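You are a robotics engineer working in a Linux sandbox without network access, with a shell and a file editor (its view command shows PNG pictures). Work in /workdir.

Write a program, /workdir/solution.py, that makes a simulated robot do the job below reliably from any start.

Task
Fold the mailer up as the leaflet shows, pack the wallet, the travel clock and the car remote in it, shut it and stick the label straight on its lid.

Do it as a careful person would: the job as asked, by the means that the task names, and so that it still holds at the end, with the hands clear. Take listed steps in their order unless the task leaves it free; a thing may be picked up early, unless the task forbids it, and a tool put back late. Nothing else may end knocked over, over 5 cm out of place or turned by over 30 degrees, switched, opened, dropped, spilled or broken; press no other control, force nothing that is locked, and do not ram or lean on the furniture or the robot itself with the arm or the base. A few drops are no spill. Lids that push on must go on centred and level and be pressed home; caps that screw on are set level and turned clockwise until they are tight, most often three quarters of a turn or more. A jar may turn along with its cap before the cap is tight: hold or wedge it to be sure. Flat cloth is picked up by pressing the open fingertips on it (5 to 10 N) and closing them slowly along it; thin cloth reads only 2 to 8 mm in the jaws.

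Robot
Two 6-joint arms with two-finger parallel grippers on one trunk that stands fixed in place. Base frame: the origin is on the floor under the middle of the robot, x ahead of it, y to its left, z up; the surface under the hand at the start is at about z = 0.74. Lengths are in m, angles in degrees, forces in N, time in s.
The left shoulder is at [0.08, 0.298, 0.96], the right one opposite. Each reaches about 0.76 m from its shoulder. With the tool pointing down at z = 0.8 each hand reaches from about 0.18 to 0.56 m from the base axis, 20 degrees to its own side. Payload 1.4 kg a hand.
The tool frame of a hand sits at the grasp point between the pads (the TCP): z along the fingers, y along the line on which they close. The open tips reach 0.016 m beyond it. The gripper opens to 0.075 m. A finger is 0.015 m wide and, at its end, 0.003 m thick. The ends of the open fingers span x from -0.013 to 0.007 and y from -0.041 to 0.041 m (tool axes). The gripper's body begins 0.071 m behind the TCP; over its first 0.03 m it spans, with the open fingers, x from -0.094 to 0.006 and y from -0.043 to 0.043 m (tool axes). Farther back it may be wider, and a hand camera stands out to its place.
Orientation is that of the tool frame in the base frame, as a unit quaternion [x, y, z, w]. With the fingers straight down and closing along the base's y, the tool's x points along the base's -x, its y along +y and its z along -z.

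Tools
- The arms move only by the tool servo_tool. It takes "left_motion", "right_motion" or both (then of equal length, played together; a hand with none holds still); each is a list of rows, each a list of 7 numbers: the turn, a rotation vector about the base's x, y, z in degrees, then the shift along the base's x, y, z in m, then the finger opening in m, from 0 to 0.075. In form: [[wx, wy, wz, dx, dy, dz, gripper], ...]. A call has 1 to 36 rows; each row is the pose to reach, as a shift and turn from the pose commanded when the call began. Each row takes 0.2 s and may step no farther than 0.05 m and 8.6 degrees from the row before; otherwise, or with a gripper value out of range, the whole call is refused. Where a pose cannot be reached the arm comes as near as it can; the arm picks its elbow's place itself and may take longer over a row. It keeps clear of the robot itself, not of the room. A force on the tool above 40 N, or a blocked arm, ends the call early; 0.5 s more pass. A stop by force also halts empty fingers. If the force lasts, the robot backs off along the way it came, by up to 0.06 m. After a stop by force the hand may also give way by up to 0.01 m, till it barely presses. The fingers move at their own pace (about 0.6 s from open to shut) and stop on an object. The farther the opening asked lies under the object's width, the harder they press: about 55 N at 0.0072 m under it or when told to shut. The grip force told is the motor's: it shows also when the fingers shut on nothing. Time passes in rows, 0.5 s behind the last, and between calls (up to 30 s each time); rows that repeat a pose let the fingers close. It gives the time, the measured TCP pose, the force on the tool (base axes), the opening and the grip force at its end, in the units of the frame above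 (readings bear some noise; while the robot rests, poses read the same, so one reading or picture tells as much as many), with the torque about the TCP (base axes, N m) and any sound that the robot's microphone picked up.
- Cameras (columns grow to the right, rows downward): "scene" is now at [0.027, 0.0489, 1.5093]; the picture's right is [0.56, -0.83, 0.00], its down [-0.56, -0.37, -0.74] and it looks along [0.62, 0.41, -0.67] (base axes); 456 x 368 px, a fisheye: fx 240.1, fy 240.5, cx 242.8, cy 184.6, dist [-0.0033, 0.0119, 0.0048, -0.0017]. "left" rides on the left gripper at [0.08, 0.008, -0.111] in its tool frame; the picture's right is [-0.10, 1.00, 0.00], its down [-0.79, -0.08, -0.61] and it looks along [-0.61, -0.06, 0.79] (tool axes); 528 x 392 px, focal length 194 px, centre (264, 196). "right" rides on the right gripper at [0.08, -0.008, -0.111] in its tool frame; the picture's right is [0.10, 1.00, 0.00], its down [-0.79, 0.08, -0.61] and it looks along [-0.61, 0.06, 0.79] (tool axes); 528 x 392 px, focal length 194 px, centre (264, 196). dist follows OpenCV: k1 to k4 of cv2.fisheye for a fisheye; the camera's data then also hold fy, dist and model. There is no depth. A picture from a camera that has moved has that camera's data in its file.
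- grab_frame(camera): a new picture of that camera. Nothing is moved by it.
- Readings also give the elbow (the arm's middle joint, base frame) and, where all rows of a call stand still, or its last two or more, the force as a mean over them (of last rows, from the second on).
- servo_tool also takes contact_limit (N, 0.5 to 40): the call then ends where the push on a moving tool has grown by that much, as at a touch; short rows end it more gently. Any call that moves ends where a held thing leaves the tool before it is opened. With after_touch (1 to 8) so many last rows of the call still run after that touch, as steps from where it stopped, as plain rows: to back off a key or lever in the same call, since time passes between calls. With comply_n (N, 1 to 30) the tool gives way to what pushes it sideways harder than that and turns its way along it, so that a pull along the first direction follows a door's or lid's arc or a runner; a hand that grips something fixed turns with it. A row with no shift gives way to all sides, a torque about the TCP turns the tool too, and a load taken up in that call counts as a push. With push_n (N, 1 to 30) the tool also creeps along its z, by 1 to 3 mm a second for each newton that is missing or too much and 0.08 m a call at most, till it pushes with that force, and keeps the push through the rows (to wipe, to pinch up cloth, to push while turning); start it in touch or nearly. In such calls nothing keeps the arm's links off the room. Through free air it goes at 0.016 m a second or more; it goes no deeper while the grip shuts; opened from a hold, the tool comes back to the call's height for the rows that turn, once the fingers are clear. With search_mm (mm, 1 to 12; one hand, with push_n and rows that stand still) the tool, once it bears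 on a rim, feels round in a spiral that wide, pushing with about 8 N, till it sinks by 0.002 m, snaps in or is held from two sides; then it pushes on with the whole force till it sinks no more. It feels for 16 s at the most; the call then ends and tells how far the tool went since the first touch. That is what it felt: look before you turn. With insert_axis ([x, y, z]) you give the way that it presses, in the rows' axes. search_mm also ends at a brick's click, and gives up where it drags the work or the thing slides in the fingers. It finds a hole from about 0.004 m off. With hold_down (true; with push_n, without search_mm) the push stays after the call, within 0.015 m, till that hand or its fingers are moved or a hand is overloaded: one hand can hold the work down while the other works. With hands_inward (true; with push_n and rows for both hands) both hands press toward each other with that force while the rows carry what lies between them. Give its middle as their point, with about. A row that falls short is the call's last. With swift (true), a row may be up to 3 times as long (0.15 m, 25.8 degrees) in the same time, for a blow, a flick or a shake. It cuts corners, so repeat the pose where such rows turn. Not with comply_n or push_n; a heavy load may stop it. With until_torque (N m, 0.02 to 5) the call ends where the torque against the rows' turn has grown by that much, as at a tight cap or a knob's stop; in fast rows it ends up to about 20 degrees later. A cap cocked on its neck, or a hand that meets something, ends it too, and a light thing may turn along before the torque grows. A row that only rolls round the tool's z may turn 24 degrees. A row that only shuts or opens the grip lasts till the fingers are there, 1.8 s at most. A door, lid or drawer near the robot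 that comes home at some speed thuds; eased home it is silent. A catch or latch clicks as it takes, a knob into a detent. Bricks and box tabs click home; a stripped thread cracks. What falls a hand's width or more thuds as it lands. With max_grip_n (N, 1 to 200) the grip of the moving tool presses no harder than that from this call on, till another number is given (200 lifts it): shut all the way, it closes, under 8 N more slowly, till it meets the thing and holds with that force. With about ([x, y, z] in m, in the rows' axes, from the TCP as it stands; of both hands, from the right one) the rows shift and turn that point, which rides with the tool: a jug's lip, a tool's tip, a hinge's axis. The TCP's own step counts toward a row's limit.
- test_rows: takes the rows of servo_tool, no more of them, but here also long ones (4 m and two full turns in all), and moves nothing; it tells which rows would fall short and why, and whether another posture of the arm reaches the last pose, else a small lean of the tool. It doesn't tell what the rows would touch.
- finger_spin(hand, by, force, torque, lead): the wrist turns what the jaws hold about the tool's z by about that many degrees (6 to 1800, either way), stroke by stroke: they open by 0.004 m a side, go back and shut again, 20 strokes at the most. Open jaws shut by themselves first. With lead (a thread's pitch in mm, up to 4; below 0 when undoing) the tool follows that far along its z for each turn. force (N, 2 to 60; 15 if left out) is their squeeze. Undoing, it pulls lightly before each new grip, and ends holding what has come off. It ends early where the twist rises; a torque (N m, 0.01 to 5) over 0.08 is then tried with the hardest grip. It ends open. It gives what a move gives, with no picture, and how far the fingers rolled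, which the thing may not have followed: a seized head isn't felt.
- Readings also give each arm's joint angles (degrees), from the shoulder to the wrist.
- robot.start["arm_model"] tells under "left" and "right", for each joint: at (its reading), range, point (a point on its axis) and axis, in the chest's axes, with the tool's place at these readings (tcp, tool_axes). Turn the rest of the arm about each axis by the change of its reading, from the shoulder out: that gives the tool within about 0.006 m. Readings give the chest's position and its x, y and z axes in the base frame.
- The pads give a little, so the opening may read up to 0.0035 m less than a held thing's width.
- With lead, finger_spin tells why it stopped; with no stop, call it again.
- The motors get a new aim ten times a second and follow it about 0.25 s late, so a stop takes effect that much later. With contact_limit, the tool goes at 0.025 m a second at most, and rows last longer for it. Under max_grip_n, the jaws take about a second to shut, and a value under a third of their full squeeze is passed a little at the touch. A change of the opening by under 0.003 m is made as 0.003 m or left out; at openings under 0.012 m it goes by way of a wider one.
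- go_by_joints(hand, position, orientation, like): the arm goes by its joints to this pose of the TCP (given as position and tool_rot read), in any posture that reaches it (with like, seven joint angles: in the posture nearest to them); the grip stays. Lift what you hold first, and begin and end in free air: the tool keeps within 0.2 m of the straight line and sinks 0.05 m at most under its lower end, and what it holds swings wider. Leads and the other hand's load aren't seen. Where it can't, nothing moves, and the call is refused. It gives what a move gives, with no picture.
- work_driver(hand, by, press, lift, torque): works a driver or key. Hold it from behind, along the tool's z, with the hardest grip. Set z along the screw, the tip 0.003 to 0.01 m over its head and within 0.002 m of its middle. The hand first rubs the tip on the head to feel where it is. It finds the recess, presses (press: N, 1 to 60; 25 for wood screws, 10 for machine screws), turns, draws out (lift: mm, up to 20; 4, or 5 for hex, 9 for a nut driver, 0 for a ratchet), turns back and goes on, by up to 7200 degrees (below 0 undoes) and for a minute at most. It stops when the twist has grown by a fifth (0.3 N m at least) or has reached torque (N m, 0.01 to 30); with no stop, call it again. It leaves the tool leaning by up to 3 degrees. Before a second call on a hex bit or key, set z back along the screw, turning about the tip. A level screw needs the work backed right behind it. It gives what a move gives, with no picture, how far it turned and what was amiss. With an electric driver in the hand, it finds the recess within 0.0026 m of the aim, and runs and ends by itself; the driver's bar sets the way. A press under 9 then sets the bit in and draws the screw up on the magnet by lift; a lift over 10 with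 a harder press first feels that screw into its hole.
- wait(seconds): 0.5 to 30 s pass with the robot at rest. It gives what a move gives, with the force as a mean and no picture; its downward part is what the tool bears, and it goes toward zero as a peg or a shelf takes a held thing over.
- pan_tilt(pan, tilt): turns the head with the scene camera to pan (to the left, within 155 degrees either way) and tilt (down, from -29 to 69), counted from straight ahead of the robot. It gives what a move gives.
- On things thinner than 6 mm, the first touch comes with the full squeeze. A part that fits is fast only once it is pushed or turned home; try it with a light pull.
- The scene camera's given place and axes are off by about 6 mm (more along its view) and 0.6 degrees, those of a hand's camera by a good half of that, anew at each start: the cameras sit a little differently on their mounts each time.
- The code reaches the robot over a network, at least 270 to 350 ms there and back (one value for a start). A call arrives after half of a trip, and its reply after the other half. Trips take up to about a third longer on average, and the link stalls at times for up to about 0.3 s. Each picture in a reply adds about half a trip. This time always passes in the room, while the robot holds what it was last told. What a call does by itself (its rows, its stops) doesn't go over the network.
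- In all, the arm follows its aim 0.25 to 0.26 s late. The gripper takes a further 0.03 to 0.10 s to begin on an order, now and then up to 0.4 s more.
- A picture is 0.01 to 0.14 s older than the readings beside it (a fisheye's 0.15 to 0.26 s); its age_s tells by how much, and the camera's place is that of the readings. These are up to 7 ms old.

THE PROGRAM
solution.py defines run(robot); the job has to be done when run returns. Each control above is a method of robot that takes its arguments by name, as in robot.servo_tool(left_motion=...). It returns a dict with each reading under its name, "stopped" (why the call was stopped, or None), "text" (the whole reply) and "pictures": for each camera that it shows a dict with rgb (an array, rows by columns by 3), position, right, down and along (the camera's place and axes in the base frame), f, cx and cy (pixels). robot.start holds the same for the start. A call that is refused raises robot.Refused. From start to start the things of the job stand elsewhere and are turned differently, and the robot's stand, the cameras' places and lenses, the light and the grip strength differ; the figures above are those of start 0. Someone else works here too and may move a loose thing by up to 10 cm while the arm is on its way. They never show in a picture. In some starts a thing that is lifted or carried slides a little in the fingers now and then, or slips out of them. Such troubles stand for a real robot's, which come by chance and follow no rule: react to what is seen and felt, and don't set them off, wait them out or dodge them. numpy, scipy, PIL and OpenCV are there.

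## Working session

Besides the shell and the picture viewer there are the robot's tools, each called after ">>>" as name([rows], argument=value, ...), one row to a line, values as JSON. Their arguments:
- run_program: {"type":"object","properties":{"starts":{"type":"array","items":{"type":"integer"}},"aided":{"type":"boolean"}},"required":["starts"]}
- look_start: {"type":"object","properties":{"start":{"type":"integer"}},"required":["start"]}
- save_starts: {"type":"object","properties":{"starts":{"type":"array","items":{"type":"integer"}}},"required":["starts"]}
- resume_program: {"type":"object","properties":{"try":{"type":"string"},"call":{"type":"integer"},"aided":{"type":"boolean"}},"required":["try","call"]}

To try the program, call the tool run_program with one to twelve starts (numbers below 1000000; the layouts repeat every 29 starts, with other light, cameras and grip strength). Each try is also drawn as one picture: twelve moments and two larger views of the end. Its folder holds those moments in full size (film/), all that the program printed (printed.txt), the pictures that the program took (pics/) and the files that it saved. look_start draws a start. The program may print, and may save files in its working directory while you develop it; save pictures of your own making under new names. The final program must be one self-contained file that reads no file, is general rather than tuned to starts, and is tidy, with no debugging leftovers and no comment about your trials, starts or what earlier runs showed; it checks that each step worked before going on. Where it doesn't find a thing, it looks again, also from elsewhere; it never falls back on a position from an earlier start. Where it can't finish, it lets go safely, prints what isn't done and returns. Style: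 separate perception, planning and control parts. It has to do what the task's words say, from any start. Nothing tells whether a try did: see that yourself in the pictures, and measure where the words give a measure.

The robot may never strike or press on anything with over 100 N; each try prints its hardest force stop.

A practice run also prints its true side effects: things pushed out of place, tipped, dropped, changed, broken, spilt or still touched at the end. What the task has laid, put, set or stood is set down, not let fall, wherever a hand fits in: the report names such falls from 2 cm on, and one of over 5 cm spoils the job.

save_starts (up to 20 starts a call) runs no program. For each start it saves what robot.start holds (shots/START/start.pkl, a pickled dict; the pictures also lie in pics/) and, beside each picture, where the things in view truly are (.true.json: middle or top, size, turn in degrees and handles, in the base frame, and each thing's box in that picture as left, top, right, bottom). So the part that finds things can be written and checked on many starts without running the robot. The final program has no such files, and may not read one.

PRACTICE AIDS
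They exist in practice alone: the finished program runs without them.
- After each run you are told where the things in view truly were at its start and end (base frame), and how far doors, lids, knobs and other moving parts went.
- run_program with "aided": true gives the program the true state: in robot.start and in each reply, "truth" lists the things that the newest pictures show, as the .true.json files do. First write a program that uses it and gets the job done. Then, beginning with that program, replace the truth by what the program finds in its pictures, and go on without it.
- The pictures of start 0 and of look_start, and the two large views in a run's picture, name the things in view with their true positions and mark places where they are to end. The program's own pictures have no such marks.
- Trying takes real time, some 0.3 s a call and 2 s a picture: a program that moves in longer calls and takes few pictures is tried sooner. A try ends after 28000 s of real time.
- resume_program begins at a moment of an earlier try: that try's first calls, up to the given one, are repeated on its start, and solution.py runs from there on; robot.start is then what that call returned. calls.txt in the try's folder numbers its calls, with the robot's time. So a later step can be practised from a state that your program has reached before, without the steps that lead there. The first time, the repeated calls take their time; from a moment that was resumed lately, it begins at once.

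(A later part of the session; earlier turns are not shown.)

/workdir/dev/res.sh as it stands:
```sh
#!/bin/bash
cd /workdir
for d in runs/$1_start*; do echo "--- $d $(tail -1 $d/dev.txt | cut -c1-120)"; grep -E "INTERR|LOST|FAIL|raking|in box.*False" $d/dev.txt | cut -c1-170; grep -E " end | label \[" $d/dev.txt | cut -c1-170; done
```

>>> run_program(starts=[15,23,58,59,60,61,62,67,68,69,70,71], aided=true)

```text
start 15: the program ran to its end; ended at 1484 s after 511 calls; force stops 0; side effects: none; picture: runs/126_start15/film.png
truly, at the start (base frame, m): mailer middle [0.346, 0.007, 0.741], turned -93.0 degrees; wallet middle [0.241, 0.212, 0.748], turned -102.0 degrees; mailer inside top [0.35, 0.007, 0.743], turned -93.0 degrees; travel clock middle [0.315, 0.443, 0.748], turned -124.0 degrees; car remote middle [0.22, -0.339, 0.748], turned 77.0 degrees; label middle [0.51, -0.266, 0.815], turned -85.0 degrees; mailer right outer wall middle [0.34, -0.127, 0.741], turned to -0.0 degrees (shut 90.0, open 0.0); mailer right wall top middle [0.338, -0.166, 0.741], turned to -0.0 degrees (shut 90.0, open 0.0); mailer right front ear middle [0.258, -0.105, 0.741], turned to -0.0 degrees (shut 90.0, open 0.0); mailer right inner wall middle [0.336, -0.204, 0.741], turned to -0.0 degrees (shut 90.0, open 0.0); mailer right back ear middle [0.423, -0.114, 0.741], turned to 0.0 degrees (shut 90.0, open 0.0); mailer left front ear middle [0.269, 0.127, 0.741], turned to -0.0 degrees (shut 90.0, open 0.0); mailer left outer wall middle [0.353, 0.141, 0.741], turned to -0.0 degrees (shut 90.0, open 0.0); mailer left wall top middle [0.355, 0.179, 0.741], turned to -0.0 degrees (shut 90.0, open 0.0); mailer front wall middle [0.262, 0.011, 0.741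], turned to 0.0 degrees (shut 90.0, open 0.0); mailer left inner wall middle [0.357, 0.217, 0.741], turned to -0.0 degrees (shut 90.0, open 0.0)
truly, at the end (base frame, m): label middle [0.421, 0.014, 0.812], turned -86.0 degrees
truly, parts that move: mailer right outer wall turns from 90 (shut) to 0 (open) degrees: -0 at the start, -1.1 to 90.3 on the way, 89.6 at the end; mailer right wall top turns from 90 (shut) to 0 (open) degrees: -0 at the start, -0.5 to 90 on the way, 89.6 at the end; mailer right front ear turns from 90 (shut) to 0 (open) degrees: -0 at the start, -13.5 to 154.3 on the way, 89.4 at the end; mailer right inner wall turns from 90 (shut) to 0 (open) degrees: -0 at the start, -0 to 125.1 on the way, 89.8 at the end; mailer right back ear turns from 90 (shut) to 0 (open) degrees: 0 at the start, -5.5 to 156.6 on the way, 89.4 at the end; mailer left front ear turns from 90 (shut) to 0 (open) degrees: -0 at the start, -13.5 to 135.8 on the way, 89.4 at the end; mailer left outer wall turns from 90 (shut) to 0 (open) degrees: -0 at the start, -1.1 to 90.4 on the way, 89.6 at the end; mailer left wall top turns from 90 (shut) to 0 (open) degrees: -0 at the start, -0 to 90.5 on the way, 90.2 at the end
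The label is on the lid, turned by -0 degrees.
OK 1484

start 23: the program ran to its end; ended at 1478 s after 498 calls; force stops 0; side effects: none; picture: runs/126_start23/film.png
truly, at the start (base frame, m): mailer middle [0.382, 0.198, 0.741], turned -90.0 degrees; wallet middle [0.332, 0.569, 0.748], turned 2.0 degrees; mailer inside top [0.386, 0.198, 0.743], turned -90.0 degrees; travel clock middle [0.485, 0.479, 0.748], turned 43.0 degrees; car remote middle [0.245, -0.163, 0.748], turned 33.0 degrees; label middle [0.469, -0.274, 0.815], turned -67.0 degrees; mailer right front ear middle [0.299, 0.082, 0.741], turned to -0.0 degrees (shut 90.0, open 0.0); mailer right wall top middle [0.382, 0.026, 0.741], turned to -0.0 degrees (shut 90.0, open 0.0); mailer right inner wall middle [0.382, -0.012, 0.741], turned to -0.0 degrees (shut 90.0, open 0.0); mailer right outer wall middle [0.382, 0.064, 0.741], turned to -0.0 degrees (shut 90.0, open 0.0); mailer left front ear middle [0.3, 0.315, 0.741], turned to -0.0 degrees (shut 90.0, open 0.0); mailer front wall middle [0.298, 0.199, 0.741], turned to 0.0 degrees (shut 90.0, open 0.0); mailer left outer wall middle [0.383, 0.332, 0.741], turned to -0.0 degrees (shut 90.0, open 0.0); mailer right back ear middle [0.465, 0.082, 0.741], turned to 0.0 degrees (shut 90.0, open 0.0); mailer left wall top middle [0.383, 0.371, 0.741], turned to -0.0 degrees (shut 90.0, open 0.0); mailer left inner wall middle [0.383, 0.409, 0.741], turned to -0.0 degrees (shut 90.0, open 0.0)
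truly, at the end (base frame, m): label middle [0.424, 0.022, 0.812], turned -87.0 degrees
truly, parts that move: mailer right front ear turns from 90 (shut) to 0 (open) degrees: -0 at the start, -10.4 to 155 on the way, 89.4 at the end; mailer right wall top turns from 90 (shut) to 0 (open) degrees: -0 at the start, -0.6 to 90.4 on the way, 90 at the end; mailer right inner wall turns from 90 (shut) to 0 (open) degrees: -0 at the start, -0 to 124.2 on the way, 89.4 at the end; mailer right outer wall turns from 90 (shut) to 0 (open) degrees: -0 at the start, -0.6 to 90.3 on the way, 89.6 at the end; mailer left front ear turns from 90 (shut) to 0 (open) degrees: -0 at the start, -10.4 to 136.4 on the way, 89.4 at the end; mailer front wall turns from 90 (shut) to 0 (open) degrees: 0 at the start, 0 to 141.5 on the way, 89.3 at the end; mailer left outer wall turns from 90 (shut) to 0 (open) degrees: -0 at the start, -1.7 to 90.4 on the way, 89.6 at the end; mailer right back ear turns from 90 (shut) to 0 (open) degrees: 0 at the start, -5.1 to 158.4 on the way, 89.4 at the end
The label is on the lid, turned by -1 degrees.
OK 1478

start 58: the program ran to its end; ended at 1597 s after 548 calls; force stops 0; side effects: none; picture: runs/126_start58/film.png
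truly, at the start (base frame, m): mailer middle [0.415, 0.146, 0.741], turned 22.0 degrees; wallet middle [0.37, 0.535, 0.748], turned -57.0 degrees; mailer inside top [0.414, 0.15, 0.743], turned 22.0 degrees; travel clock middle [0.541, 0.518, 0.748], turned -55.0 degrees; car remote middle [0.407, -0.11, 0.748], turned 50.0 degrees; label middle [0.441, -0.235, 0.815], turned -90.0 degrees; mailer tuck flap middle [0.324, 0.375, 0.741], turned to -0.0 degrees (shut 90.0, open 0.0); mailer lid middle [0.353, 0.302, 0.741], turned to -0.0 degrees (shut 90.0, open 0.0); mailer left lid wing middle [0.249, 0.259, 0.741], turned to 0.0 degrees (shut 90.0, open 0.0); label feeder middle [0.489, -0.235, 0.777], turned -90.0 degrees; mailer back wall middle [0.384, 0.225, 0.741], turned to -0.0 degrees (shut 90.0, open 0.0); mailer left back ear middle [0.276, 0.18, 0.741], turned to 0.0 degrees (shut 90.0, open 0.0); mailer right lid wing middle [0.459, 0.342, 0.741], turned to 0.0 degrees (shut 90.0, open 0.0); mailer right back ear middle [0.493, 0.266, 0.741], turned to 0.0 degrees (shut 90.0, open 0.0); mailer left outer wall middle [0.291, 0.096, 0.741], turned to -0.0 degrees (shut 90.0, open 0.0); mailer left wall top middle [0.254, 0.082, 0.741], turned to -0.0 degrees (shut 90.0, open 0.0)
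truly, at the end (base frame, m): label middle [0.42, -0.002, 0.812], turned -88.0 degrees
truly, parts that move: mailer tuck flap turns from 90 (shut) to 0 (open) degrees: -0 at the start, -1.4 to 147.2 on the way, 88.2 at the end; mailer lid turns from 90 (shut) to 0 (open) degrees: -0 at the start, -1.6 to 91.5 on the way, 91.4 at the end; mailer left lid wing turns from 90 (shut) to 0 (open) degrees: 0 at the start, -1.5 to 156.1 on the way, 89.2 at the end; mailer back wall turns from 90 (shut) to 0 (open) degrees: -0 at the start, -0 to 91.1 on the way, 91.1 at the end; mailer left back ear turns from 90 (shut) to 0 (open) degrees: 0 at the start, -1.3 to 146 on the way, 89.4 at the end; mailer right lid wing turns from 90 (shut) to 0 (open) degrees: 0 at the start, 0 to 156 on the way, 89.3 at the end; mailer right back ear turns from 90 (shut) to 0 (open) degrees: 0 at the start, -6.1 to 155.4 on the way, 89.4 at the end; mailer left outer wall turns from 90 (shut) to 0 (open) degrees: -0 at the start, -0.6 to 90.4 on the way, 89.6 at the end
The label is on the lid, turned by -0 degrees.
OK 1597

start 59: the program ran to its end; ended at 1419 s after 495 calls; force stops 0; side effects: none; picture: runs/126_start59/film.png
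truly, at the start (base frame, m): mailer middle [0.449, 0.007, 0.741], turned -132.0 degrees; wallet middle [0.358, 0.34, 0.748], turned 89.0 degrees; mailer inside top [0.452, 0.005, 0.743], turned -132.0 degrees; travel clock middle [0.296, 0.175, 0.748], turned 55.0 degrees; car remote middle [0.411, -0.285, 0.748], turned 38.0 degrees; label middle [0.351, -0.435, 0.815], turned -96.0 degrees; label feeder middle [0.398, -0.44, 0.777], turned -96.0 degrees; mailer front wall middle [0.386, 0.063, 0.741], turned to 0.0 degrees (shut 90.0, open 0.0); mailer right front ear middle [0.31, -0.025, 0.741], turned to -0.0 degrees (shut 90.0, open 0.0); mailer left front ear middle [0.464, 0.15, 0.741], turned to -0.0 degrees (shut 90.0, open 0.0); mailer right outer wall middle [0.36, -0.093, 0.741], turned to -0.0 degrees (shut 90.0, open 0.0); mailer left outer wall middle [0.538, 0.108, 0.741], turned to -0.0 degrees (shut 90.0, open 0.0); mailer right wall top middle [0.334, -0.122, 0.741], turned to -0.0 degrees (shut 90.0, open 0.0); mailer left wall top middle [0.564, 0.137, 0.741], turned to -0.0 degrees (shut 90.0, open 0.0); mailer back wall middle [0.512, -0.049, 0.741], turned to -0.0 degrees (shut 90.0, open 0.0); mailer right inner wall middle [0.309, -0.15, 0.741], turned to -0.0 degrees (shut 90.0, open 0.0)
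truly, at the end (base frame, m): label middle [0.424, -0.007, 0.812], turned -86.0 degrees; label feeder middle [0.398, -0.44, 0.777], turned -96.0 degrees
truly, parts that move: mailer front wall turns from 90 (shut) to 0 (open) degrees: 0 at the start, 0 to 143 on the way, 89.3 at the end; mailer right front ear turns from 90 (shut) to 0 (open) degrees: -0 at the start, -13.5 to 153.5 on the way, 89.4 at the end; mailer left front ear turns from 90 (shut) to 0 (open) degrees: -0 at the start, -13.5 to 160.8 on the way, 89.4 at the end; mailer right outer wall turns from 90 (shut) to 0 (open) degrees: -0 at the start, -0.1 to 90.3 on the way, 89.6 at the end; mailer left outer wall turns from 90 (shut) to 0 (open) degrees: -0 at the start, -0.1 to 90.4 on the way, 89.6 at the end; mailer right wall top turns from 90 (shut) to 0 (open) degrees: -0 at the start, -0.8 to 90.3 on the way, 89.9 at the end; mailer left wall top turns from 90 (shut) to 0 (open) degrees: -0 at the start, -0 to 89.8 on the way, 89.6 at the end; mailer back wall turns from 90 (shut) to 0 (open) degrees: -0 at the start, -0 to 91.1 on the way, 91.1 at the end
The label is on the lid, turned by 0 degrees.
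OK 1419

start 60: the program ran to its end; ended at 1426 s after 489 calls; force stops 0; side effects: none; picture: runs/126_start60/film.png
truly, at the start (base frame, m): mailer middle [0.375, -0.074, 0.741], turned -39.0 degrees; wallet middle [0.307, 0.388, 0.748], turned -1.0 degrees; mailer inside top [0.378, -0.071, 0.743], turned -39.0 degrees; travel clock middle [0.523, 0.28, 0.748], turned 6.0 degrees; car remote middle [0.256, -0.52, 0.748], turned 117.0 degrees; label middle [0.463, -0.438, 0.815], turned -96.0 degrees; mailer front wall middle [0.322, -0.139, 0.741], turned to 0.0 degrees (shut 90.0, open 0.0); mailer right front ear middle [0.412, -0.212, 0.741], turned to -0.0 degrees (shut 90.0, open 0.0); mailer right outer wall middle [0.479, -0.159, 0.741], turned to -0.0 degrees (shut 90.0, open 0.0); mailer left front ear middle [0.233, -0.064, 0.741], turned to -0.0 degrees (shut 90.0, open 0.0); mailer right wall top middle [0.509, -0.184, 0.741], turned to -0.0 degrees (shut 90.0, open 0.0); mailer right inner wall middle [0.538, -0.208, 0.741], turned to -0.0 degrees (shut 90.0, open 0.0); mailer left outer wall middle [0.272, 0.011, 0.741], turned to -0.0 degrees (shut 90.0, open 0.0); label feeder middle [0.51, -0.442, 0.777], turned -96.0 degrees; mailer right back ear middle [0.518, -0.084, 0.741], turned to 0.0 degrees (shut 90.0, open 0.0); mailer back wall middle [0.429, -0.008, 0.741], turned to -0.0 degrees (shut 90.0, open 0.0)
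truly, at the end (base frame, m): label middle [0.418, -0.006, 0.812], turned -89.0 degrees; label feeder middle [0.51, -0.442, 0.777], turned -96.0 degrees
truly, parts that move: mailer front wall turns from 90 (shut) to 0 (open) degrees: 0 at the start, 0 to 144 on the way, 89.3 at the end; mailer right front ear turns from 90 (shut) to 0 (open) degrees: -0 at the start, -16.3 to 155.2 on the way, 89.4 at the end; mailer right outer wall turns from 90 (shut) to 0 (open) degrees: -0 at the start, -0.6 to 90.3 on the way, 89.6 at the end; mailer left front ear turns from 90 (shut) to 0 (open) degrees: -0 at the start, -16.3 to 140.2 on the way, 89.4 at the end; mailer right wall top turns from 90 (shut) to 0 (open) degrees: -0 at the start, -0.3 to 90.7 on the way, 90.4 at the end; mailer right inner wall turns from 90 (shut) to 0 (open) degrees: -0 at the start, -0 to 127 on the way, 89 at the end; mailer left outer wall turns from 90 (shut) to 0 (open) degrees: -0 at the start, -0.9 to 90.4 on the way, 89.6 at the end; mailer right back ear turns from 90 (shut) to 0 (open) degrees: 0 at the start, -6.3 to 154.5 on the way, 89.4 at the end
The label is on the lid, turned by -1 degrees.
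OK 1426

start 61: the program ran to its end; ended at 1904 s after 659 calls; force stops 0; side effects: none; picture: runs/126_start61/film.png
truly, at the start (base frame, m): mailer middle [0.445, -0.031, 0.741], turned -96.0 degrees; wallet middle [0.261, 0.142, 0.748], turned 173.0 degrees; mailer inside top [0.449, -0.032, 0.743], turned -96.0 degrees; travel clock middle [0.271, 0.347, 0.748], turned 132.0 degrees; car remote middle [0.36, -0.309, 0.748], turned -38.0 degrees; label middle [0.325, -0.467, 0.815], turned -105.0 degrees; mailer right wall top middle [0.427, -0.203, 0.741], turned to -0.0 degrees (shut 90.0, open 0.0); mailer right front ear middle [0.351, -0.138, 0.741], turned to -0.0 degrees (shut 90.0, open 0.0); mailer right outer wall middle [0.431, -0.164, 0.741], turned to -0.0 degrees (shut 90.0, open 0.0); mailer right inner wall middle [0.423, -0.241, 0.741], turned to -0.0 degrees (shut 90.0, open 0.0); mailer right back ear middle [0.516, -0.156, 0.741], turned to 0.0 degrees (shut 90.0, open 0.0); mailer front wall middle [0.362, -0.022, 0.741], turned to 0.0 degrees (shut 90.0, open 0.0); mailer left front ear middle [0.375, 0.093, 0.741], turned to -0.0 degrees (shut 90.0, open 0.0); mailer back wall middle [0.53, -0.04, 0.741], turned to -0.0 degrees (shut 90.0, open 0.0); mailer right lid wing middle [0.599, -0.161, 0.741], turned to 0.0 degrees (shut 90.0, open 0.0); mailer left outer wall middle [0.459, 0.102, 0.741], turned to -0.0 degrees (shut 90.0, open 0.0)
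truly, at the end (base frame, m): label middle [0.418, 0.001, 0.812], turned -85.0 degrees; label feeder middle [0.371, -0.479, 0.777], turned -105.0 degrees
truly, parts that move: mailer right wall top turns from 90 (shut) to 0 (open) degrees: -0 at the start, -0.6 to 81.6 on the way, 81.3 at the end; mailer right front ear turns from 90 (shut) to 0 (open) degrees: -0 at the start, -14.3 to 157 on the way, 89.4 at the end; mailer right outer wall turns from 90 (shut) to 0 (open) degrees: -0 at the start, -0.6 to 90.3 on the way, 89.7 at the end; mailer right inner wall turns from 90 (shut) to 0 (open) degrees: -0 at the start, -0 to 125.8 on the way, 98 at the end; mailer right back ear turns from 90 (shut) to 0 (open) degrees: 0 at the start, -5.2 to 154.7 on the way, 89.4 at the end; mailer front wall turns from 90 (shut) to 0 (open) degrees: 0 at the start, 0 to 143.3 on the way, 89.3 at the end; mailer left front ear turns from 90 (shut) to 0 (open) degrees: -0 at the start, -14.3 to 139.5 on the way, 89.4 at the end; mailer back wall turns from 90 (shut) to 0 (open) degrees: -0 at the start, -0 to 91.1 on the way, 91.1 at the end
The label is on the lid, turned by 1 degrees.
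OK 1904

start 62: the program ran to its end; ended at 1421 s after 483 calls; force stops 0; side effects: none; picture: runs/126_start62/film.png
truly, at the start (base frame, m): mailer middle [0.425, 0.053, 0.741], turned -88.0 degrees; wallet middle [0.523, 0.448, 0.748], turned -65.0 degrees; mailer inside top [0.429, 0.053, 0.743], turned -88.0 degrees; travel clock middle [0.354, 0.417, 0.748], turned 59.0 degrees; car remote middle [0.625, -0.164, 0.748], turned -148.0 degrees; label middle [0.574, -0.28, 0.815], turned -111.0 degrees; mailer left front ear middle [0.339, 0.167, 0.741], turned to -0.0 degrees (shut 90.0, open 0.0); mailer front wall middle [0.341, 0.051, 0.741], turned to 0.0 degrees (shut 90.0, open 0.0); mailer left outer wall middle [0.422, 0.187, 0.741], turned to -0.0 degrees (shut 90.0, open 0.0); mailer left wall top middle [0.421, 0.226, 0.741], turned to -0.0 degrees (shut 90.0, open 0.0); mailer left inner wall middle [0.42, 0.264, 0.741], turned to -0.0 degrees (shut 90.0, open 0.0); mailer left back ear middle [0.505, 0.172, 0.741], turned to 0.0 degrees (shut 90.0, open 0.0); mailer right inner wall middle [0.431, -0.157, 0.741], turned to -0.0 degrees (shut 90.0, open 0.0); mailer right front ear middle [0.346, -0.065, 0.741], turned to -0.0 degrees (shut 90.0, open 0.0); mailer back wall middle [0.51, 0.055, 0.741], turned to -0.0 degrees (shut 90.0, open 0.0); label feeder middle [0.619, -0.297, 0.777], turned -111.0 degrees
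truly, at the end (base frame, m): label middle [0.408, -0.026, 0.812], turned -86.0 degrees
truly, parts that move: mailer left front ear turns from 90 (shut) to 0 (open) degrees: -0 at the start, -14.8 to 151.6 on the way, 89.4 at the end; mailer front wall turns from 90 (shut) to 0 (open) degrees: 0 at the start, 0 to 143.6 on the way, 89.3 at the end; mailer left outer wall turns from 90 (shut) to 0 (open) degrees: -0 at the start, -0.6 to 90.4 on the way, 89.6 at the end; mailer left wall top turns from 90 (shut) to 0 (open) degrees: -0 at the start, -0 to 90.3 on the way, 90 at the end; mailer left inner wall turns from 90 (shut) to 0 (open) degrees: -0 at the start, -0 to 127.6 on the way, 89.4 at the end; mailer left back ear turns from 90 (shut) to 0 (open) degrees: 0 at the start, -1.4 to 153.3 on the way, 89.4 at the end; mailer right inner wall turns from 90 (shut) to 0 (open) degrees: -0 at the start, -0 to 128.4 on the way, 89.6 at the end; mailer right front ear turns from 90 (shut) to 0 (open) degrees: -0 at the start, -14.8 to 154.8 on the way, 89.4 at the end
The label is on the lid, turned by -1 degrees.
OK 1421

start 67: the program ran to its end; ended at 1453 s after 477 calls; force stops 0; side effects: none; picture: runs/126_start67/film.png
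truly, at the start (base frame, m): mailer middle [0.452, 0.131, 0.741], turned -113.0 degrees; wallet middle [0.486, 0.51, 0.748], turned -95.0 degrees; mailer inside top [0.456, 0.13, 0.743], turned -113.0 degrees; travel clock middle [0.603, 0.475, 0.748], turned -84.0 degrees; car remote middle [0.482, -0.154, 0.748], turned 127.0 degrees; label middle [0.698, -0.304, 0.815], turned -85.0 degrees; mailer right inner wall middle [0.37, -0.063, 0.741], turned to -0.0 degrees (shut 90.0, open 0.0); mailer right front ear middle [0.33, 0.056, 0.741], turned to -0.0 degrees (shut 90.0, open 0.0); mailer right wall top middle [0.385, -0.028, 0.741], turned to -0.0 degrees (shut 90.0, open 0.0); mailer right outer wall middle [0.4, 0.008, 0.741], turned to -0.0 degrees (shut 90.0, open 0.0); mailer front wall middle [0.375, 0.164, 0.741], turned to 0.0 degrees (shut 90.0, open 0.0); mailer left front ear middle [0.421, 0.271, 0.741], turned to -0.0 degrees (shut 90.0, open 0.0); mailer right back ear middle [0.483, -0.008, 0.741], turned to 0.0 degrees (shut 90.0, open 0.0); mailer left outer wall middle [0.504, 0.255, 0.741], turned to -0.0 degrees (shut 90.0, open 0.0); mailer left wall top middle [0.519, 0.291, 0.741], turned to -0.0 degrees (shut 90.0, open 0.0); mailer left inner wall middle [0.534, 0.325, 0.741], turned to -0.0 degrees (shut 90.0, open 0.0)
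truly, at the end (base frame, m): label middle [0.416, -0.028, 0.812], turned -88.0 degrees
truly, parts that move: mailer right inner wall turns from 90 (shut) to 0 (open) degrees: -0 at the start, -0 to 128.7 on the way, 89.3 at the end; mailer right front ear turns from 90 (shut) to 0 (open) degrees: -0 at the start, -12.3 to 155.8 on the way, 89.4 at the end; mailer right wall top turns from 90 (shut) to 0 (open) degrees: -0 at the start, -0.7 to 90.5 on the way, 90.1 at the end; mailer right outer wall turns from 90 (shut) to 0 (open) degrees: -0 at the start, -6.6 to 90.3 on the way, 89.6 at the end; mailer front wall turns from 90 (shut) to 0 (open) degrees: 0 at the start, 0 to 142.4 on the way, 89.3 at the end; mailer left front ear turns from 90 (shut) to 0 (open) degrees: -0 at the start, -12.3 to 155.9 on the way, 89.4 at the end; mailer right back ear turns from 90 (shut) to 0 (open) degrees: 0 at the start, -6.3 to 156.6 on the way, 89.4 at the end; mailer left outer wall turns from 90 (shut) to 0 (open) degrees: -0 at the start, -7.2 to 90.4 on the way, 89.6 at the end
The label is on the lid, turned by 0 degrees.
OK 1453

start 68: the program ran to its end; ended at 1607 s after 556 calls; force stops 1, the hardest at 40 N; side effects: none; picture: runs/126_start68/film.png
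truly, at the start (base frame, m): mailer middle [0.252, 0.032, 0.741], turned -95.0 degrees; wallet middle [0.545, 0.191, 0.748], turned -36.0 degrees; mailer inside top [0.256, 0.031, 0.743], turned -95.0 degrees; travel clock middle [0.417, 0.305, 0.748], turned 70.0 degrees; car remote middle [0.628, -0.186, 0.748], turned 124.0 degrees; label middle [0.423, -0.48, 0.815], turned -55.0 degrees; mailer left back ear middle [0.344, 0.141, 0.741], turned to 0.0 degrees (shut 90.0, open 0.0); mailer left outer wall middle [0.263, 0.165, 0.741], turned to -0.0 degrees (shut 90.0, open 0.0); mailer left wall top middle [0.266, 0.204, 0.741], turned to -0.0 degrees (shut 90.0, open 0.0); mailer left inner wall middle [0.269, 0.242, 0.741], turned to -0.0 degrees (shut 90.0, open 0.0); mailer back wall middle [0.336, 0.025, 0.741], turned to -0.0 degrees (shut 90.0, open 0.0); mailer left lid wing middle [0.427, 0.131, 0.741], turned to 0.0 degrees (shut 90.0, open 0.0); mailer left front ear middle [0.179, 0.154, 0.741], turned to -0.0 degrees (shut 90.0, open 0.0); mailer lid middle [0.419, 0.018, 0.741], turned to -0.0 degrees (shut 90.0, open 0.0); mailer front wall middle [0.168, 0.038, 0.741], turned to -0.0 degrees (shut 90.0, open 0.0); label feeder middle [0.462, -0.452, 0.777], turned -55.0 degrees
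truly, at the end (base frame, m): label middle [0.421, -0.063, 0.812], turned -87.0 degrees; label feeder middle [0.462, -0.452, 0.777], turned -55.0 degrees
truly, parts that move: mailer left back ear turns from 90 (shut) to 0 (open) degrees: 0 at the start, -1.3 to 146.4 on the way, 89.4 at the end; mailer left outer wall turns from 90 (shut) to 0 (open) degrees: -0 at the start, -0.1 to 90.4 on the way, 89.6 at the end; mailer left wall top turns from 90 (shut) to 0 (open) degrees: -0 at the start, -0 to 90.1 on the way, 89.7 at the end; mailer left inner wall turns from 90 (shut) to 0 (open) degrees: -0 at the start, -0 to 128.4 on the way, 89.7 at the end; mailer back wall turns from 90 (shut) to 0 (open) degrees: -0 at the start, -0 to 91.1 on the way, 91.1 at the end; mailer left lid wing turns from 90 (shut) to 0 (open) degrees: 0 at the start, -1.1 to 156.9 on the way, 89.2 at the end; mailer left front ear turns from 90 (shut) to 0 (open) degrees: -0 at the start, -14.4 to 135.9 on the way, 89.4 at the end; mailer lid turns from 90 (shut) to 0 (open) degrees: -0 at the start, -1.5 to 91.5 on the way, 91.3 at the end
The label is on the lid, turned by -1 degrees.
OK 1607

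start 69: the program ran to its end; ended at 1451 s after 499 calls; force stops 0; side effects: none; picture: runs/126_start69/film.png
truly, at the start (base frame, m): mailer middle [0.388, 0.004, 0.741], turned -81.0 degrees; wallet middle [0.401, 0.49, 0.748], turned 153.0 degrees; mailer inside top [0.392, 0.005, 0.743], turned -81.0 degrees; travel clock middle [0.325, 0.33, 0.748], turned 50.0 degrees; car remote middle [0.535, -0.195, 0.748], turned 34.0 degrees; label middle [0.376, -0.354, 0.815], turned -106.0 degrees; label feeder middle [0.422, -0.367, 0.777], turned -106.0 degrees; mailer left front ear middle [0.288, 0.106, 0.741], turned to -0.0 degrees (shut 90.0, open 0.0); mailer left wall top middle [0.361, 0.175, 0.741], turned to -0.0 degrees (shut 90.0, open 0.0); mailer left inner wall middle [0.355, 0.213, 0.741], turned to -0.0 degrees (shut 90.0, open 0.0); mailer left outer wall middle [0.367, 0.137, 0.741], turned to -0.0 degrees (shut 90.0, open 0.0); mailer left back ear middle [0.452, 0.132, 0.741], turned to 0.0 degrees (shut 90.0, open 0.0); mailer front wall middle [0.305, -0.009, 0.741], turned to 0.0 degrees (shut 90.0, open 0.0); mailer right inner wall middle [0.421, -0.204, 0.741], turned to -0.0 degrees (shut 90.0, open 0.0); mailer back wall middle [0.471, 0.018, 0.741], turned to -0.0 degrees (shut 90.0, open 0.0); mailer left lid wing middle [0.534, 0.142, 0.741], turned to 0.0 degrees (shut 90.0, open 0.0)
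truly, at the end (base frame, m): label middle [0.43, -0.043, 0.812], turned -87.0 degrees; label feeder middle [0.422, -0.367, 0.777], turned -106.0 degrees
truly, parts that move: mailer left front ear turns from 90 (shut) to 0 (open) degrees: -0 at the start, -14.9 to 163.1 on the way, 89.4 at the end; mailer left wall top turns from 90 (shut) to 0 (open) degrees: -0 at the start, -0 to 90.1 on the way, 89.8 at the end; mailer left inner wall turns from 90 (shut) to 0 (open) degrees: -0 at the start, -0 to 127.7 on the way, 89.6 at the end; mailer left outer wall turns from 90 (shut) to 0 (open) degrees: -0 at the start, -1.2 to 90.4 on the way, 89.6 at the end; mailer left back ear turns from 90 (shut) to 0 (open) degrees: 0 at the start, -1.3 to 148.3 on the way, 89.4 at the end; mailer front wall turns from 90 (shut) to 0 (open) degrees: 0 at the start, 0 to 143.6 on the way, 89.3 at the end; mailer right inner wall turns from 90 (shut) to 0 (open) degrees: -0 at the start, -0 to 129.3 on the way, 89.5 at the end; mailer back wall turns from 90 (shut) to 0 (open) degrees: -0 at the start, -0 to 91.1 on the way, 91.1 at the end
The label is on the lid, turned by -0 degrees.
OK 1451

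start 70: the program ran to its end; ended at 1538 s after 524 calls; force stops 0; side effects: none; picture: runs/126_start70/film.png
truly, at the start (base frame, m): mailer middle [0.394, 0.194, 0.741], turned -98.0 degrees; wallet middle [0.461, 0.493, 0.748], turned -46.0 degrees; mailer inside top [0.398, 0.193, 0.743], turned -98.0 degrees; travel clock middle [0.608, 0.614, 0.748], turned 142.0 degrees; car remote middle [0.65, -0.072, 0.748], turned -148.0 degrees; label middle [0.522, -0.246, 0.815], turned -95.0 degrees; label feeder middle [0.57, -0.251, 0.777], turned -95.0 degrees; mailer left inner wall middle [0.423, 0.402, 0.741], turned to -0.0 degrees (shut 90.0, open 0.0); mailer left front ear middle [0.328, 0.321, 0.741], turned to -0.0 degrees (shut 90.0, open 0.0); mailer left wall top middle [0.418, 0.365, 0.741], turned to -0.0 degrees (shut 90.0, open 0.0); mailer left outer wall middle [0.412, 0.326, 0.741], turned to -0.0 degrees (shut 90.0, open 0.0); mailer right inner wall middle [0.364, -0.015, 0.741], turned to -0.0 degrees (shut 90.0, open 0.0)
truly, at the end (base frame, m): label middle [0.42, -0.005, 0.812], turned -90.0 degrees
truly, parts that move: mailer left inner wall turns from 90 (shut) to 0 (open) degrees: -0 at the start, -0 to 131.9 on the way, 89.7 at the end; mailer left front ear turns from 90 (shut) to 0 (open) degrees: -0 at the start, -13.6 to 136.7 on the way, 89.4 at the end; mailer left wall top turns from 90 (shut) to 0 (open) degrees: -0 at the start, -0 to 90 on the way, 89.7 at the end; mailer left outer wall turns from 90 (shut) to 0 (open) degrees: -0 at the start, -0.7 to 90.4 on the way, 89.6 at the end; mailer right inner wall turns from 90 (shut) to 0 (open) degrees: -0 at the start, -0 to 123.9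 on the way, 90.3 at the end; mailer front wall turns from 90 (shut) to 0 (open) degrees: 0 at the start, 0 to 143 on the way, 89.3 at the end; mailer right front ear turns from 90 (shut) to 0 (open) degrees: -0 at the start, -13.6 to 154.1 on the way, 89.4 at the end; mailer right outer wall turns from 90 (shut) to 0 (open) degrees: -0 at the start, -0.4 to 90.3 on the way, 89.6 at the end
The label is on the lid, turned by 0 degrees.
OK 1537

start 71: the program ran to its end; ended at 1465 s after 496 calls; force stops 0; side effects: none; picture: runs/126_start71/film.png
truly, at the start (base frame, m): mailer middle [0.458, 0.052, 0.741], turned -88.0 degrees; wallet middle [0.491, 0.461, 0.748], turned -73.0 degrees; mailer inside top [0.462, 0.052, 0.743], turned -88.0 degrees; travel clock middle [0.695, 0.4, 0.748], turned -104.0 degrees; car remote middle [0.733, -0.082, 0.748], turned 8.0 degrees; label middle [0.496, -0.341, 0.815], turned -71.0 degrees; label feeder middle [0.541, -0.326, 0.777], turned -71.0 degrees; mailer right inner wall middle [0.467, -0.159, 0.741], turned to -0.0 degrees (shut 90.0, open 0.0); mailer left inner wall middle [0.449, 0.262, 0.741], turned to -0.0 degrees (shut 90.0, open 0.0); mailer right wall top middle [0.465, -0.121, 0.741], turned to -0.0 degrees (shut 90.0, open 0.0); mailer right front ear middle [0.38, -0.068, 0.741], turned to -0.0 degrees (shut 90.0, open 0.0); mailer left wall top middle [0.45, 0.225, 0.741], turned to -0.0 degrees (shut 90.0, open 0.0); mailer left front ear middle [0.37, 0.165, 0.741], turned to -0.0 degrees (shut 90.0, open 0.0); mailer right outer wall middle [0.464, -0.082, 0.741], turned to -0.0 degrees (shut 90.0, open 0.0)
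truly, at the end (base frame, m): label middle [0.418, -0.007, 0.812], turned -85.0 degrees
truly, parts that move: mailer right inner wall turns from 90 (shut) to 0 (open) degrees: -0 at the start, -0 to 127.8 on the way, 89.5 at the end; mailer left inner wall turns from 90 (shut) to 0 (open) degrees: -0 at the start, -0 to 134.2 on the way, 89.9 at the end; mailer right wall top turns from 90 (shut) to 0 (open) degrees: -0 at the start, -0.5 to 90.4 on the way, 90 at the end; mailer right front ear turns from 90 (shut) to 0 (open) degrees: -0 at the start, -12.7 to 155.4 on the way, 89.4 at the end; mailer left wall top turns from 90 (shut) to 0 (open) degrees: -0 at the start, -0 to 89.8 on the way, 89.5 at the end; mailer left front ear turns from 90 (shut) to 0 (open) degrees: -0 at the start, -12.7 to 158.3 on the way, 89.4 at the end; mailer right outer wall turns from 90 (shut) to 0 (open) degrees: -0 at the start, -2.7 to 90.3 on the way, 89.6 at the end; mailer right back ear turns from 90 (shut) to 0 (open) degrees: 0 at the start, -5.8 to 161 on the way, 89.4 at the end
The label is on the lid, turned by 0 degrees.
OK 1465
```

```bash
cd /workdir; dev/res.sh 126 | cut -c1-210; for d in runs/126_start*; do echo -n "$(basename $d): "; grep "press " $d/dev.txt | awk '{printf "%s:%s/%s/%s/%s ", substr($4,1,1),$5,$6,$7,$8}'; echo; done
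```

```text
--- runs/126_start15 511  1484 END OK
 63   118 > raking remote
498  1415 label [-0.3 -2.1 -0.2] 0.83 [15.9 -1.4 72. ] -1 tilt 3 [0.81, 0.814]
510  1476 end ro=90 rt=90 ri=90 lo=90 lt=90 fr=89 li=89 ba=91 li=91 tu=88 [15.9 -1.4 72. ] -1 tilt 2 [0.81, 0.814]
--- runs/126_start23 498  1478 END OK
349  1006    INTERRUPTED stopped in row 11 (right hand): the arm was blocked; the commanded pose is now the measured one
360  1026 in box remote False 0.0 [200.3 -52.    8. ] -48 tilt 0 [0.74, 0.756]
485  1408 label [-0.3 -0.6 -0.8] 0.77 [15.9 -1.8 72. ] 0 tilt 3 [0.81, 0.814]
497  1470 end rt=90 ri=89 ro=90 fr=89 lo=90 lt=90 li=90 ba=91 li=91 tu=88 [15.9 -1.8 72. ] 0 tilt 3 [0.81, 0.814]
--- runs/126_start58 548  1597 END OK
423  1197 in box clock False 0.02 [-468.  139.    8.] 82 tilt 0 [0.74, 0.756]
535  1530 label [-2.8 -3.2 -0.2] 0.86 [17.9 -2.9 72. ] -1 tilt 3 [0.81, 0.814]
547  1590 end tu=88 li=91 ba=91 lo=90 lt=90 li=89 fr=89 ro=90 rt=89 ri=90 [17.9 -2.9 72. ] -1 tilt 3 [0.81, 0.814]
--- runs/126_start59 495  1419 END OK
482  1350 label [0.3 0.7 0.1] 0.74 [15. -0. 72.] 0 tilt 3 [0.81, 0.814]
494  1411 end fr=89 ro=90 lo=90 rt=90 lt=90 ba=91 ri=90 li=91 tu=88 li=90 [15. -0. 72.] 0 tilt 3 [0.81, 0.814]
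--- runs/126_start60 489  1426 END OK
363  1009 in box remote False 0.0 [ 562. -129.    8.] 13 tilt 0 [0.74, 0.756]
476  1356 label [ 0.  -1.4 -0.6] 0.72 [16.  -1.3 72. ] 0 tilt 3 [0.81, 0.814]
488  1418 end fr=89 ro=90 rt=90 ri=89 lo=90 ba=91 li=91 tu=88 lt=90 li=90 [16.  -1.3 72. ] 0 tilt 2 [0.81, 0.814]
--- runs/126_start61 659  1904 END OK
 63   112 > raking remote
 67   134 > raking remote
 71   145 > raking remote
 75   157 > raking remote
 79   168 > raking remote
 82   179    INTERRUPTED the remote is out of reach
374  1058 > raking remote
378  1070 > raking remote
382  1081 > raking remote
386  1092 > raking remote
390  1104 > raking remote
393  1115    INTERRUPTED the remote is out of reach
399  1125 in box remote False 0.0 [328. -55.   8.] 52 tilt 0 [0.74, 0.756]
403  1137 > raking remote
407  1148 > raking remote
411  1160 > raking remote
415  1171 > raking remote
419  1182 > raking remote
422  1194    INTERRUPTED the remote is out of reach
428  1203 in box remote False 0.0 [328. -55.   8.] 52 tilt 0 [0.74, 0.756]
432  1215 > raking remote
436  1227 > raking remote
440  1238 > raking remote
444  1250 > raking remote
448  1261 > raking remote
451  1273    INTERRUPTED the remote is out of reach
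457  1282 in box remote False 0.0 [328. -55.   8.] 52 tilt 0 [0.74, 0.756]
461  1294 > raking remote
465  1306 > raking remote
469  1318 > raking remote
473  1330 > raking remote
477  1342 > raking remote
480  1353    INTERRUPTED the remote is out of reach
486  1362 in box remote False 0.0 [328. -55.   8.] 52 tilt 0 [0.74, 0.756]
490  1374 > raking remote
494  1386 > raking remote
498  1397 > raking remote
502  1409 > raking remote
519  1453 in box remote False 0.0 [340. -27.   8.] 57 tilt 0 [0.74, 0.756]
551  1544 in box clock False 0.02 [-237.  -58.    8.] 51 tilt 0 [0.74, 0.756]
646  1834 label [-1.7 -0.9  1.1] 0.81 [13.9 -2.  72. ] 1 tilt 3 [0.81, 0.814]
658  1896 end rt=81 ro=90 ri=98 fr=89 ba=91 lo=90 lt=90 li=89 li=91 tu=88 [13.9 -2.  72. ] 1 tilt 3 [0.81, 0.814]
--- runs/126_start62 483  1421 END OK
 63   110 > raking remote
470  1352 label [-0.9 -2.7 -0.8] 0.76 [15.9 -2.1 72. ] 0 tilt 3 [0.811, 0.814]
482  1413 end fr=89 lo=90 lt=90 li=89 ri=90 ba=91 ro=90 rt=90 li=91 tu=88 [15.9 -2.1 72. ] 0 tilt 3 [0.81, 0.814]
--- runs/126_start67 477  1453 END OK
 63   116 > raking clock
464  1382 label [ 1.3 -2.2  0.3] 0.74 [14.   0.5 72. ] 0 tilt 3 [0.81, 0.814]
476  1444 end ri=89 rt=90 ro=90 fr=89 lo=90 lt=90 li=89 ba=91 li=91 tu=88 [14.   0.5 72. ] 0 tilt 3 [0.81, 0.814]
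--- runs/126_start68 556  1607 END OK
280   758    INTERRUPTED stopped in row 5 (right hand): the force on the tool passed its limit at 40 N (the readings are from after the stop); the commanded pose is now t
415  1155 in box remote False 0.0 [242.6 -54.7   8. ] -57 tilt 0 [0.74, 0.756]
543  1538 label [-0.6  0.6 -0.7] 0.79 [13.9 -1.7 72. ] 0 tilt 3 [0.81, 0.814]
555  1598 end lo=90 lt=90 li=90 ba=91 li=91 fr=89 tu=88 ri=90 ro=90 rt=90 [13.9 -1.7 72. ] 0 tilt 2 [0.811, 0.814]
--- runs/126_start69 499  1451 END OK
184   515    INTERRUPTED left hand out of reach, approached as far as the arm can
486  1381 label [ 0.  -2.4 -0.3] 0.7 [18.  -0.3 72. ] -1 tilt 3 [0.81, 0.814]
498  1442 end lt=90 li=90 lo=90 fr=89 ri=90 ba=91 ro=90 rt=90 li=91 tu=88 [18.  -0.3 72. ] -1 tilt 3 [0.81, 0.814]
--- runs/126_start70 524  1537 END OK
 63   110 > raking clock
 73   155    INTERRUPTED stopped in row 4 (left hand): the held thing left the tool; the commanded pose is now the measured one
398  1126 > raking clock
416  1177 in box clock False 0.0 [-461.2   64.     8. ] -67 tilt 0 [0.74, 0.756]
511  1468 label [ 1.3 -2.4  0.1] 0.75 [18.   0.7 72. ] -1 tilt 3 [0.81, 0.814]
523  1530 end li=90 lt=90 lo=90 ri=90 fr=89 ro=90 rt=89 ba=91 li=91 tu=88 [18.   0.7 72. ] -1 tilt 2 [0.811, 0.814]
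--- runs/126_start71 496  1465 END OK
 63   104 > raking clock
 76   159 > raking remote
483  1396 label [0.1 0.2 0.2] 0.76 [14. -1. 72.] 1 tilt 3 [0.811, 0.814]
495  1457 end ri=90 li=90 rt=90 lt=90 ro=90 ba=91 fr=89 li=91 lo=90 tu=88 [14. -1. 72.] 1 tilt 2 [0.81, 0.814]
126_start15: r:30/9.4/F28/i89.4 l:30/9.4/F28/i88.9 
126_start23: r:30/9.4/F27/i89.0 l:30/9.4/F28/i89.2 
126_start58: r:30/9.4/F29/i108.3 r:31/9.1/F31/i108.2 r:32/9.7/F31/i108.4 r:32/9.4/F30/i89.9 l:30/9.4/F33/i99.9 l:31/9.1/F30/i108.2 l:32/9.7/F32/i108.4 l:32/9.4/F36/i88.9 
126_start59: r:30/9.4/F30/i89.1 l:30/9.4/F30/i89.6 
126_start60: r:30/9.4/F30/i88.7 l:30/9.4/F26/i89.6 
126_start61: r:30/9.4/F32/i108.3 r:31/9.1/F31/i99.2 l:30/9.4/F32/i88.7 
126_start62: r:30/9.4/F30/i89.1 l:30/9.4/F29/i89.1 
126_start67: r:30/9.4/F28/i88.9 l:30/9.4/F29/i88.7 
126_start68: r:30/9.4/F32/i108.4 r:31/9.1/F29/i89.2 l:30/9.4/F29/i89.3 
126_start69: r:30/9.4/F30/i108.3 r:31/9.1/F29/i89.0 l:30/9.4/F30/i89.3 
126_start70: r:30/9.4/F26/i90.0 l:30/9.4/F28/i89.4 
126_start71: r:30/9.4/F29/i89.1 l:30/9.4/F28/i89.6 
```

```bash
cd /workdir; sed -n '/== 6/,/== 8/p' runs/126_start61/dev.txt | cut -c1-220
```

```text
204   570 == 6 build the right side
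212   591 look [] [411.  -4. -81.] moved [0. 0. 0.] true ri=53 li=54 | est fr=84 li=7 ba=80 | err [-0.8  0.3 -0.4]  sh 0.90 0.1s 
221   616 look [] [382.  35. -82.] moved [ 2. -0. -0.] true ri=53 fr=89 ba=79 li=6 | est li=54 | err [-1.8 -0.1  0.3]  sh 0.79 0.1s 
226   626 look [] [381.  35. -82.] moved [ 1.  0. -0.] true ri=53 li=54 | est fr=85 li=8 ba=78 | err [-0.3 -0.   0.1]  sh 0.90 0.1s 
231   636 look [] [381.  33. -82.] moved [ 0. -2. -0.] true ri=53 ba=87 li=11 | est fr=85 li=54 | err [-1.1  0.5  0.5]  sh 0.82 0.1s 
236   654    trim [-8.7] > [-0.5] F 2.8>0.4 rbe=155 fr=85 ba=86 li=12 > rbe=143 fr=85 ba=86 li=12
242   666 look ['right back ear'] [381.  33. -82.] moved [ 1. -0. -0.] true ri=53 rbe=84 ba=86 li=12 | est fr=85 li=53 | err [-0.2 -0.7  0.4] rbe=-4 sh 0.79 0.1s 
247   674 look [] [380.  32. -82.] moved [-1. -0. -0.] true ri=53 rbe=84 li=54 | est fr=85 li=7 ba=80 | err [ 0.3 -0.   0.3]  sh 0.89 0.1s 
253   687 look [] [381.  31. -82.] moved [ 1. -1. -0.] true ri=53 fr=90 ba=79 li=54 li=6 | est rbe=85 | err [-1.  -0.9  0.6]  sh 0.79 0.1s 
258   706    trim [-8.5] > [-1.2] F 2.7>0.5 rfe=157 ri=53 rbe=84 fr=90 ba=79 > rfe=147 ri=53 rbe=84 fr=90 ba=79
264   717 look ['right front ear'] [381.  31. -82.] moved [ 1.  1. -1.] true rfe=85 ri=53 fr=90 ba=79 li=6 | est li=50 rbe=86 | err [-0.3 -1.4  0.7]  sh 0.81 0.2s 
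271   738 look ['right outer'] [381.  31. -81.] moved [0. 1. 0.] true rfe=85 ri=52 fr=90 ba=79 li=6 | est ro=28 li=51 rbe=86 | err [-0.4 -1.1 -0.1]  sh 0.78 0.1s 
274   759    STOP stopped in row 28 (right hand): the held thing left the tool; the commanded pose is now the measured one
281   786    press right 30 9.4 F32 i108.3 b79.0 0
282   795    NOTE heard click
282   795    press right 31 9.1 F31 i99.2 b79.8 1
290   813 look [] [379.  31. -81.] moved [-2.  1.  0.] true rt=82 ri=98 li=54 | est fr=88 li=6 ba=87 | err [ 0.1  0.1 -0.4] rt=8 ri=-8 sh 0.76 0.1s 
290   813 == 7 build the left side
298   834 look [] [379.  31. -81.] moved [-0. -0.  0.] true rt=82 ri=98 li=54 | est fr=88 li=4 ba=88 | err [-0.9 -0.9 -0.3] rt=8 ri=-8 sh 0.77 0.1s 
307   860 look [] [380. -42. -97.] moved [0. 3. 1.] true rt=82 ri=98 fr=90 ba=88 li=54 li=5 | est  | err [-1.7 -2.3 -0.7] rt=8 ri=-8 sh 0.69 0.1s 
310   875    trim [0.5] > [0.5] F 2.8>2.8 rt=82 ri=98 fr=89 ba=90 lbe=148 li=5 > rt=82 ri=98 fr=89 ba=90 lbe=148 li=5
316   887 look ['left back ear'] [381. -42. -98.] moved [ 3.  2. -0.] true rt=82 ri=98 fr=89 ba=90 li=54 li=5 | est lbe=88 | err [-1.2  1.2  0. ] rt=8 ri=-8 sh 0.78 0.1s 
322   908    trim [7.] > [1.5] F 2.7>4.9 rt=82 ri=98 fr=89 lfe=130 ba=90 li=54 lbe=84 > rt=82 ri=98 fr=89 lfe=139 ba=90 li=54 lbe=84 lw=3
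328   919 look ['left front ear'] [382. -44. -99.] moved [ 2. -3. -1.] true rt=82 ri=98 fr=89 lfe=82 ba=90 li=54 lbe=84 li=5 | est  | err [1.2 0.3 0.9] rt=8 ri=-8 lfe=-11 sh 0.76 0.1s 
337   953 look ['left outer'] [382. -44. -99.] moved [-1. -0. -1.] true rt=82 ri=98 fr=90 lfe=82 ba=88 li=51 lbe=84 | est lo=28 | err [-0.2 -0.8  0.4] rt=8 ri=-8 lfe=-11 sh 0.79 0.1s 
340   974    STOP stopped in row 28 (left hand): the held thing left the tool; the commanded pose is now the measured one
342   978    STOP stopped in row 4 (left hand): the held thing left the tool; the commanded pose is now the measured one
345   985    STOP stopped in row 4 (left hand): the held thing left the tool; the commanded pose is now the measured one
347   993    NOTE heard click
347   993    press left 30 9.4 F32 i88.7 b89.1 2
356  1013 look [] [383. -44. -98.] moved [1. 1. 1.] true rt=82 ri=98 | est fr=89 ba=89 | err [-0.7  0.5  0.2] rt=8 ri=-8 sh 0.76 0.1s 
356  1013 == 8 pack the remote
```

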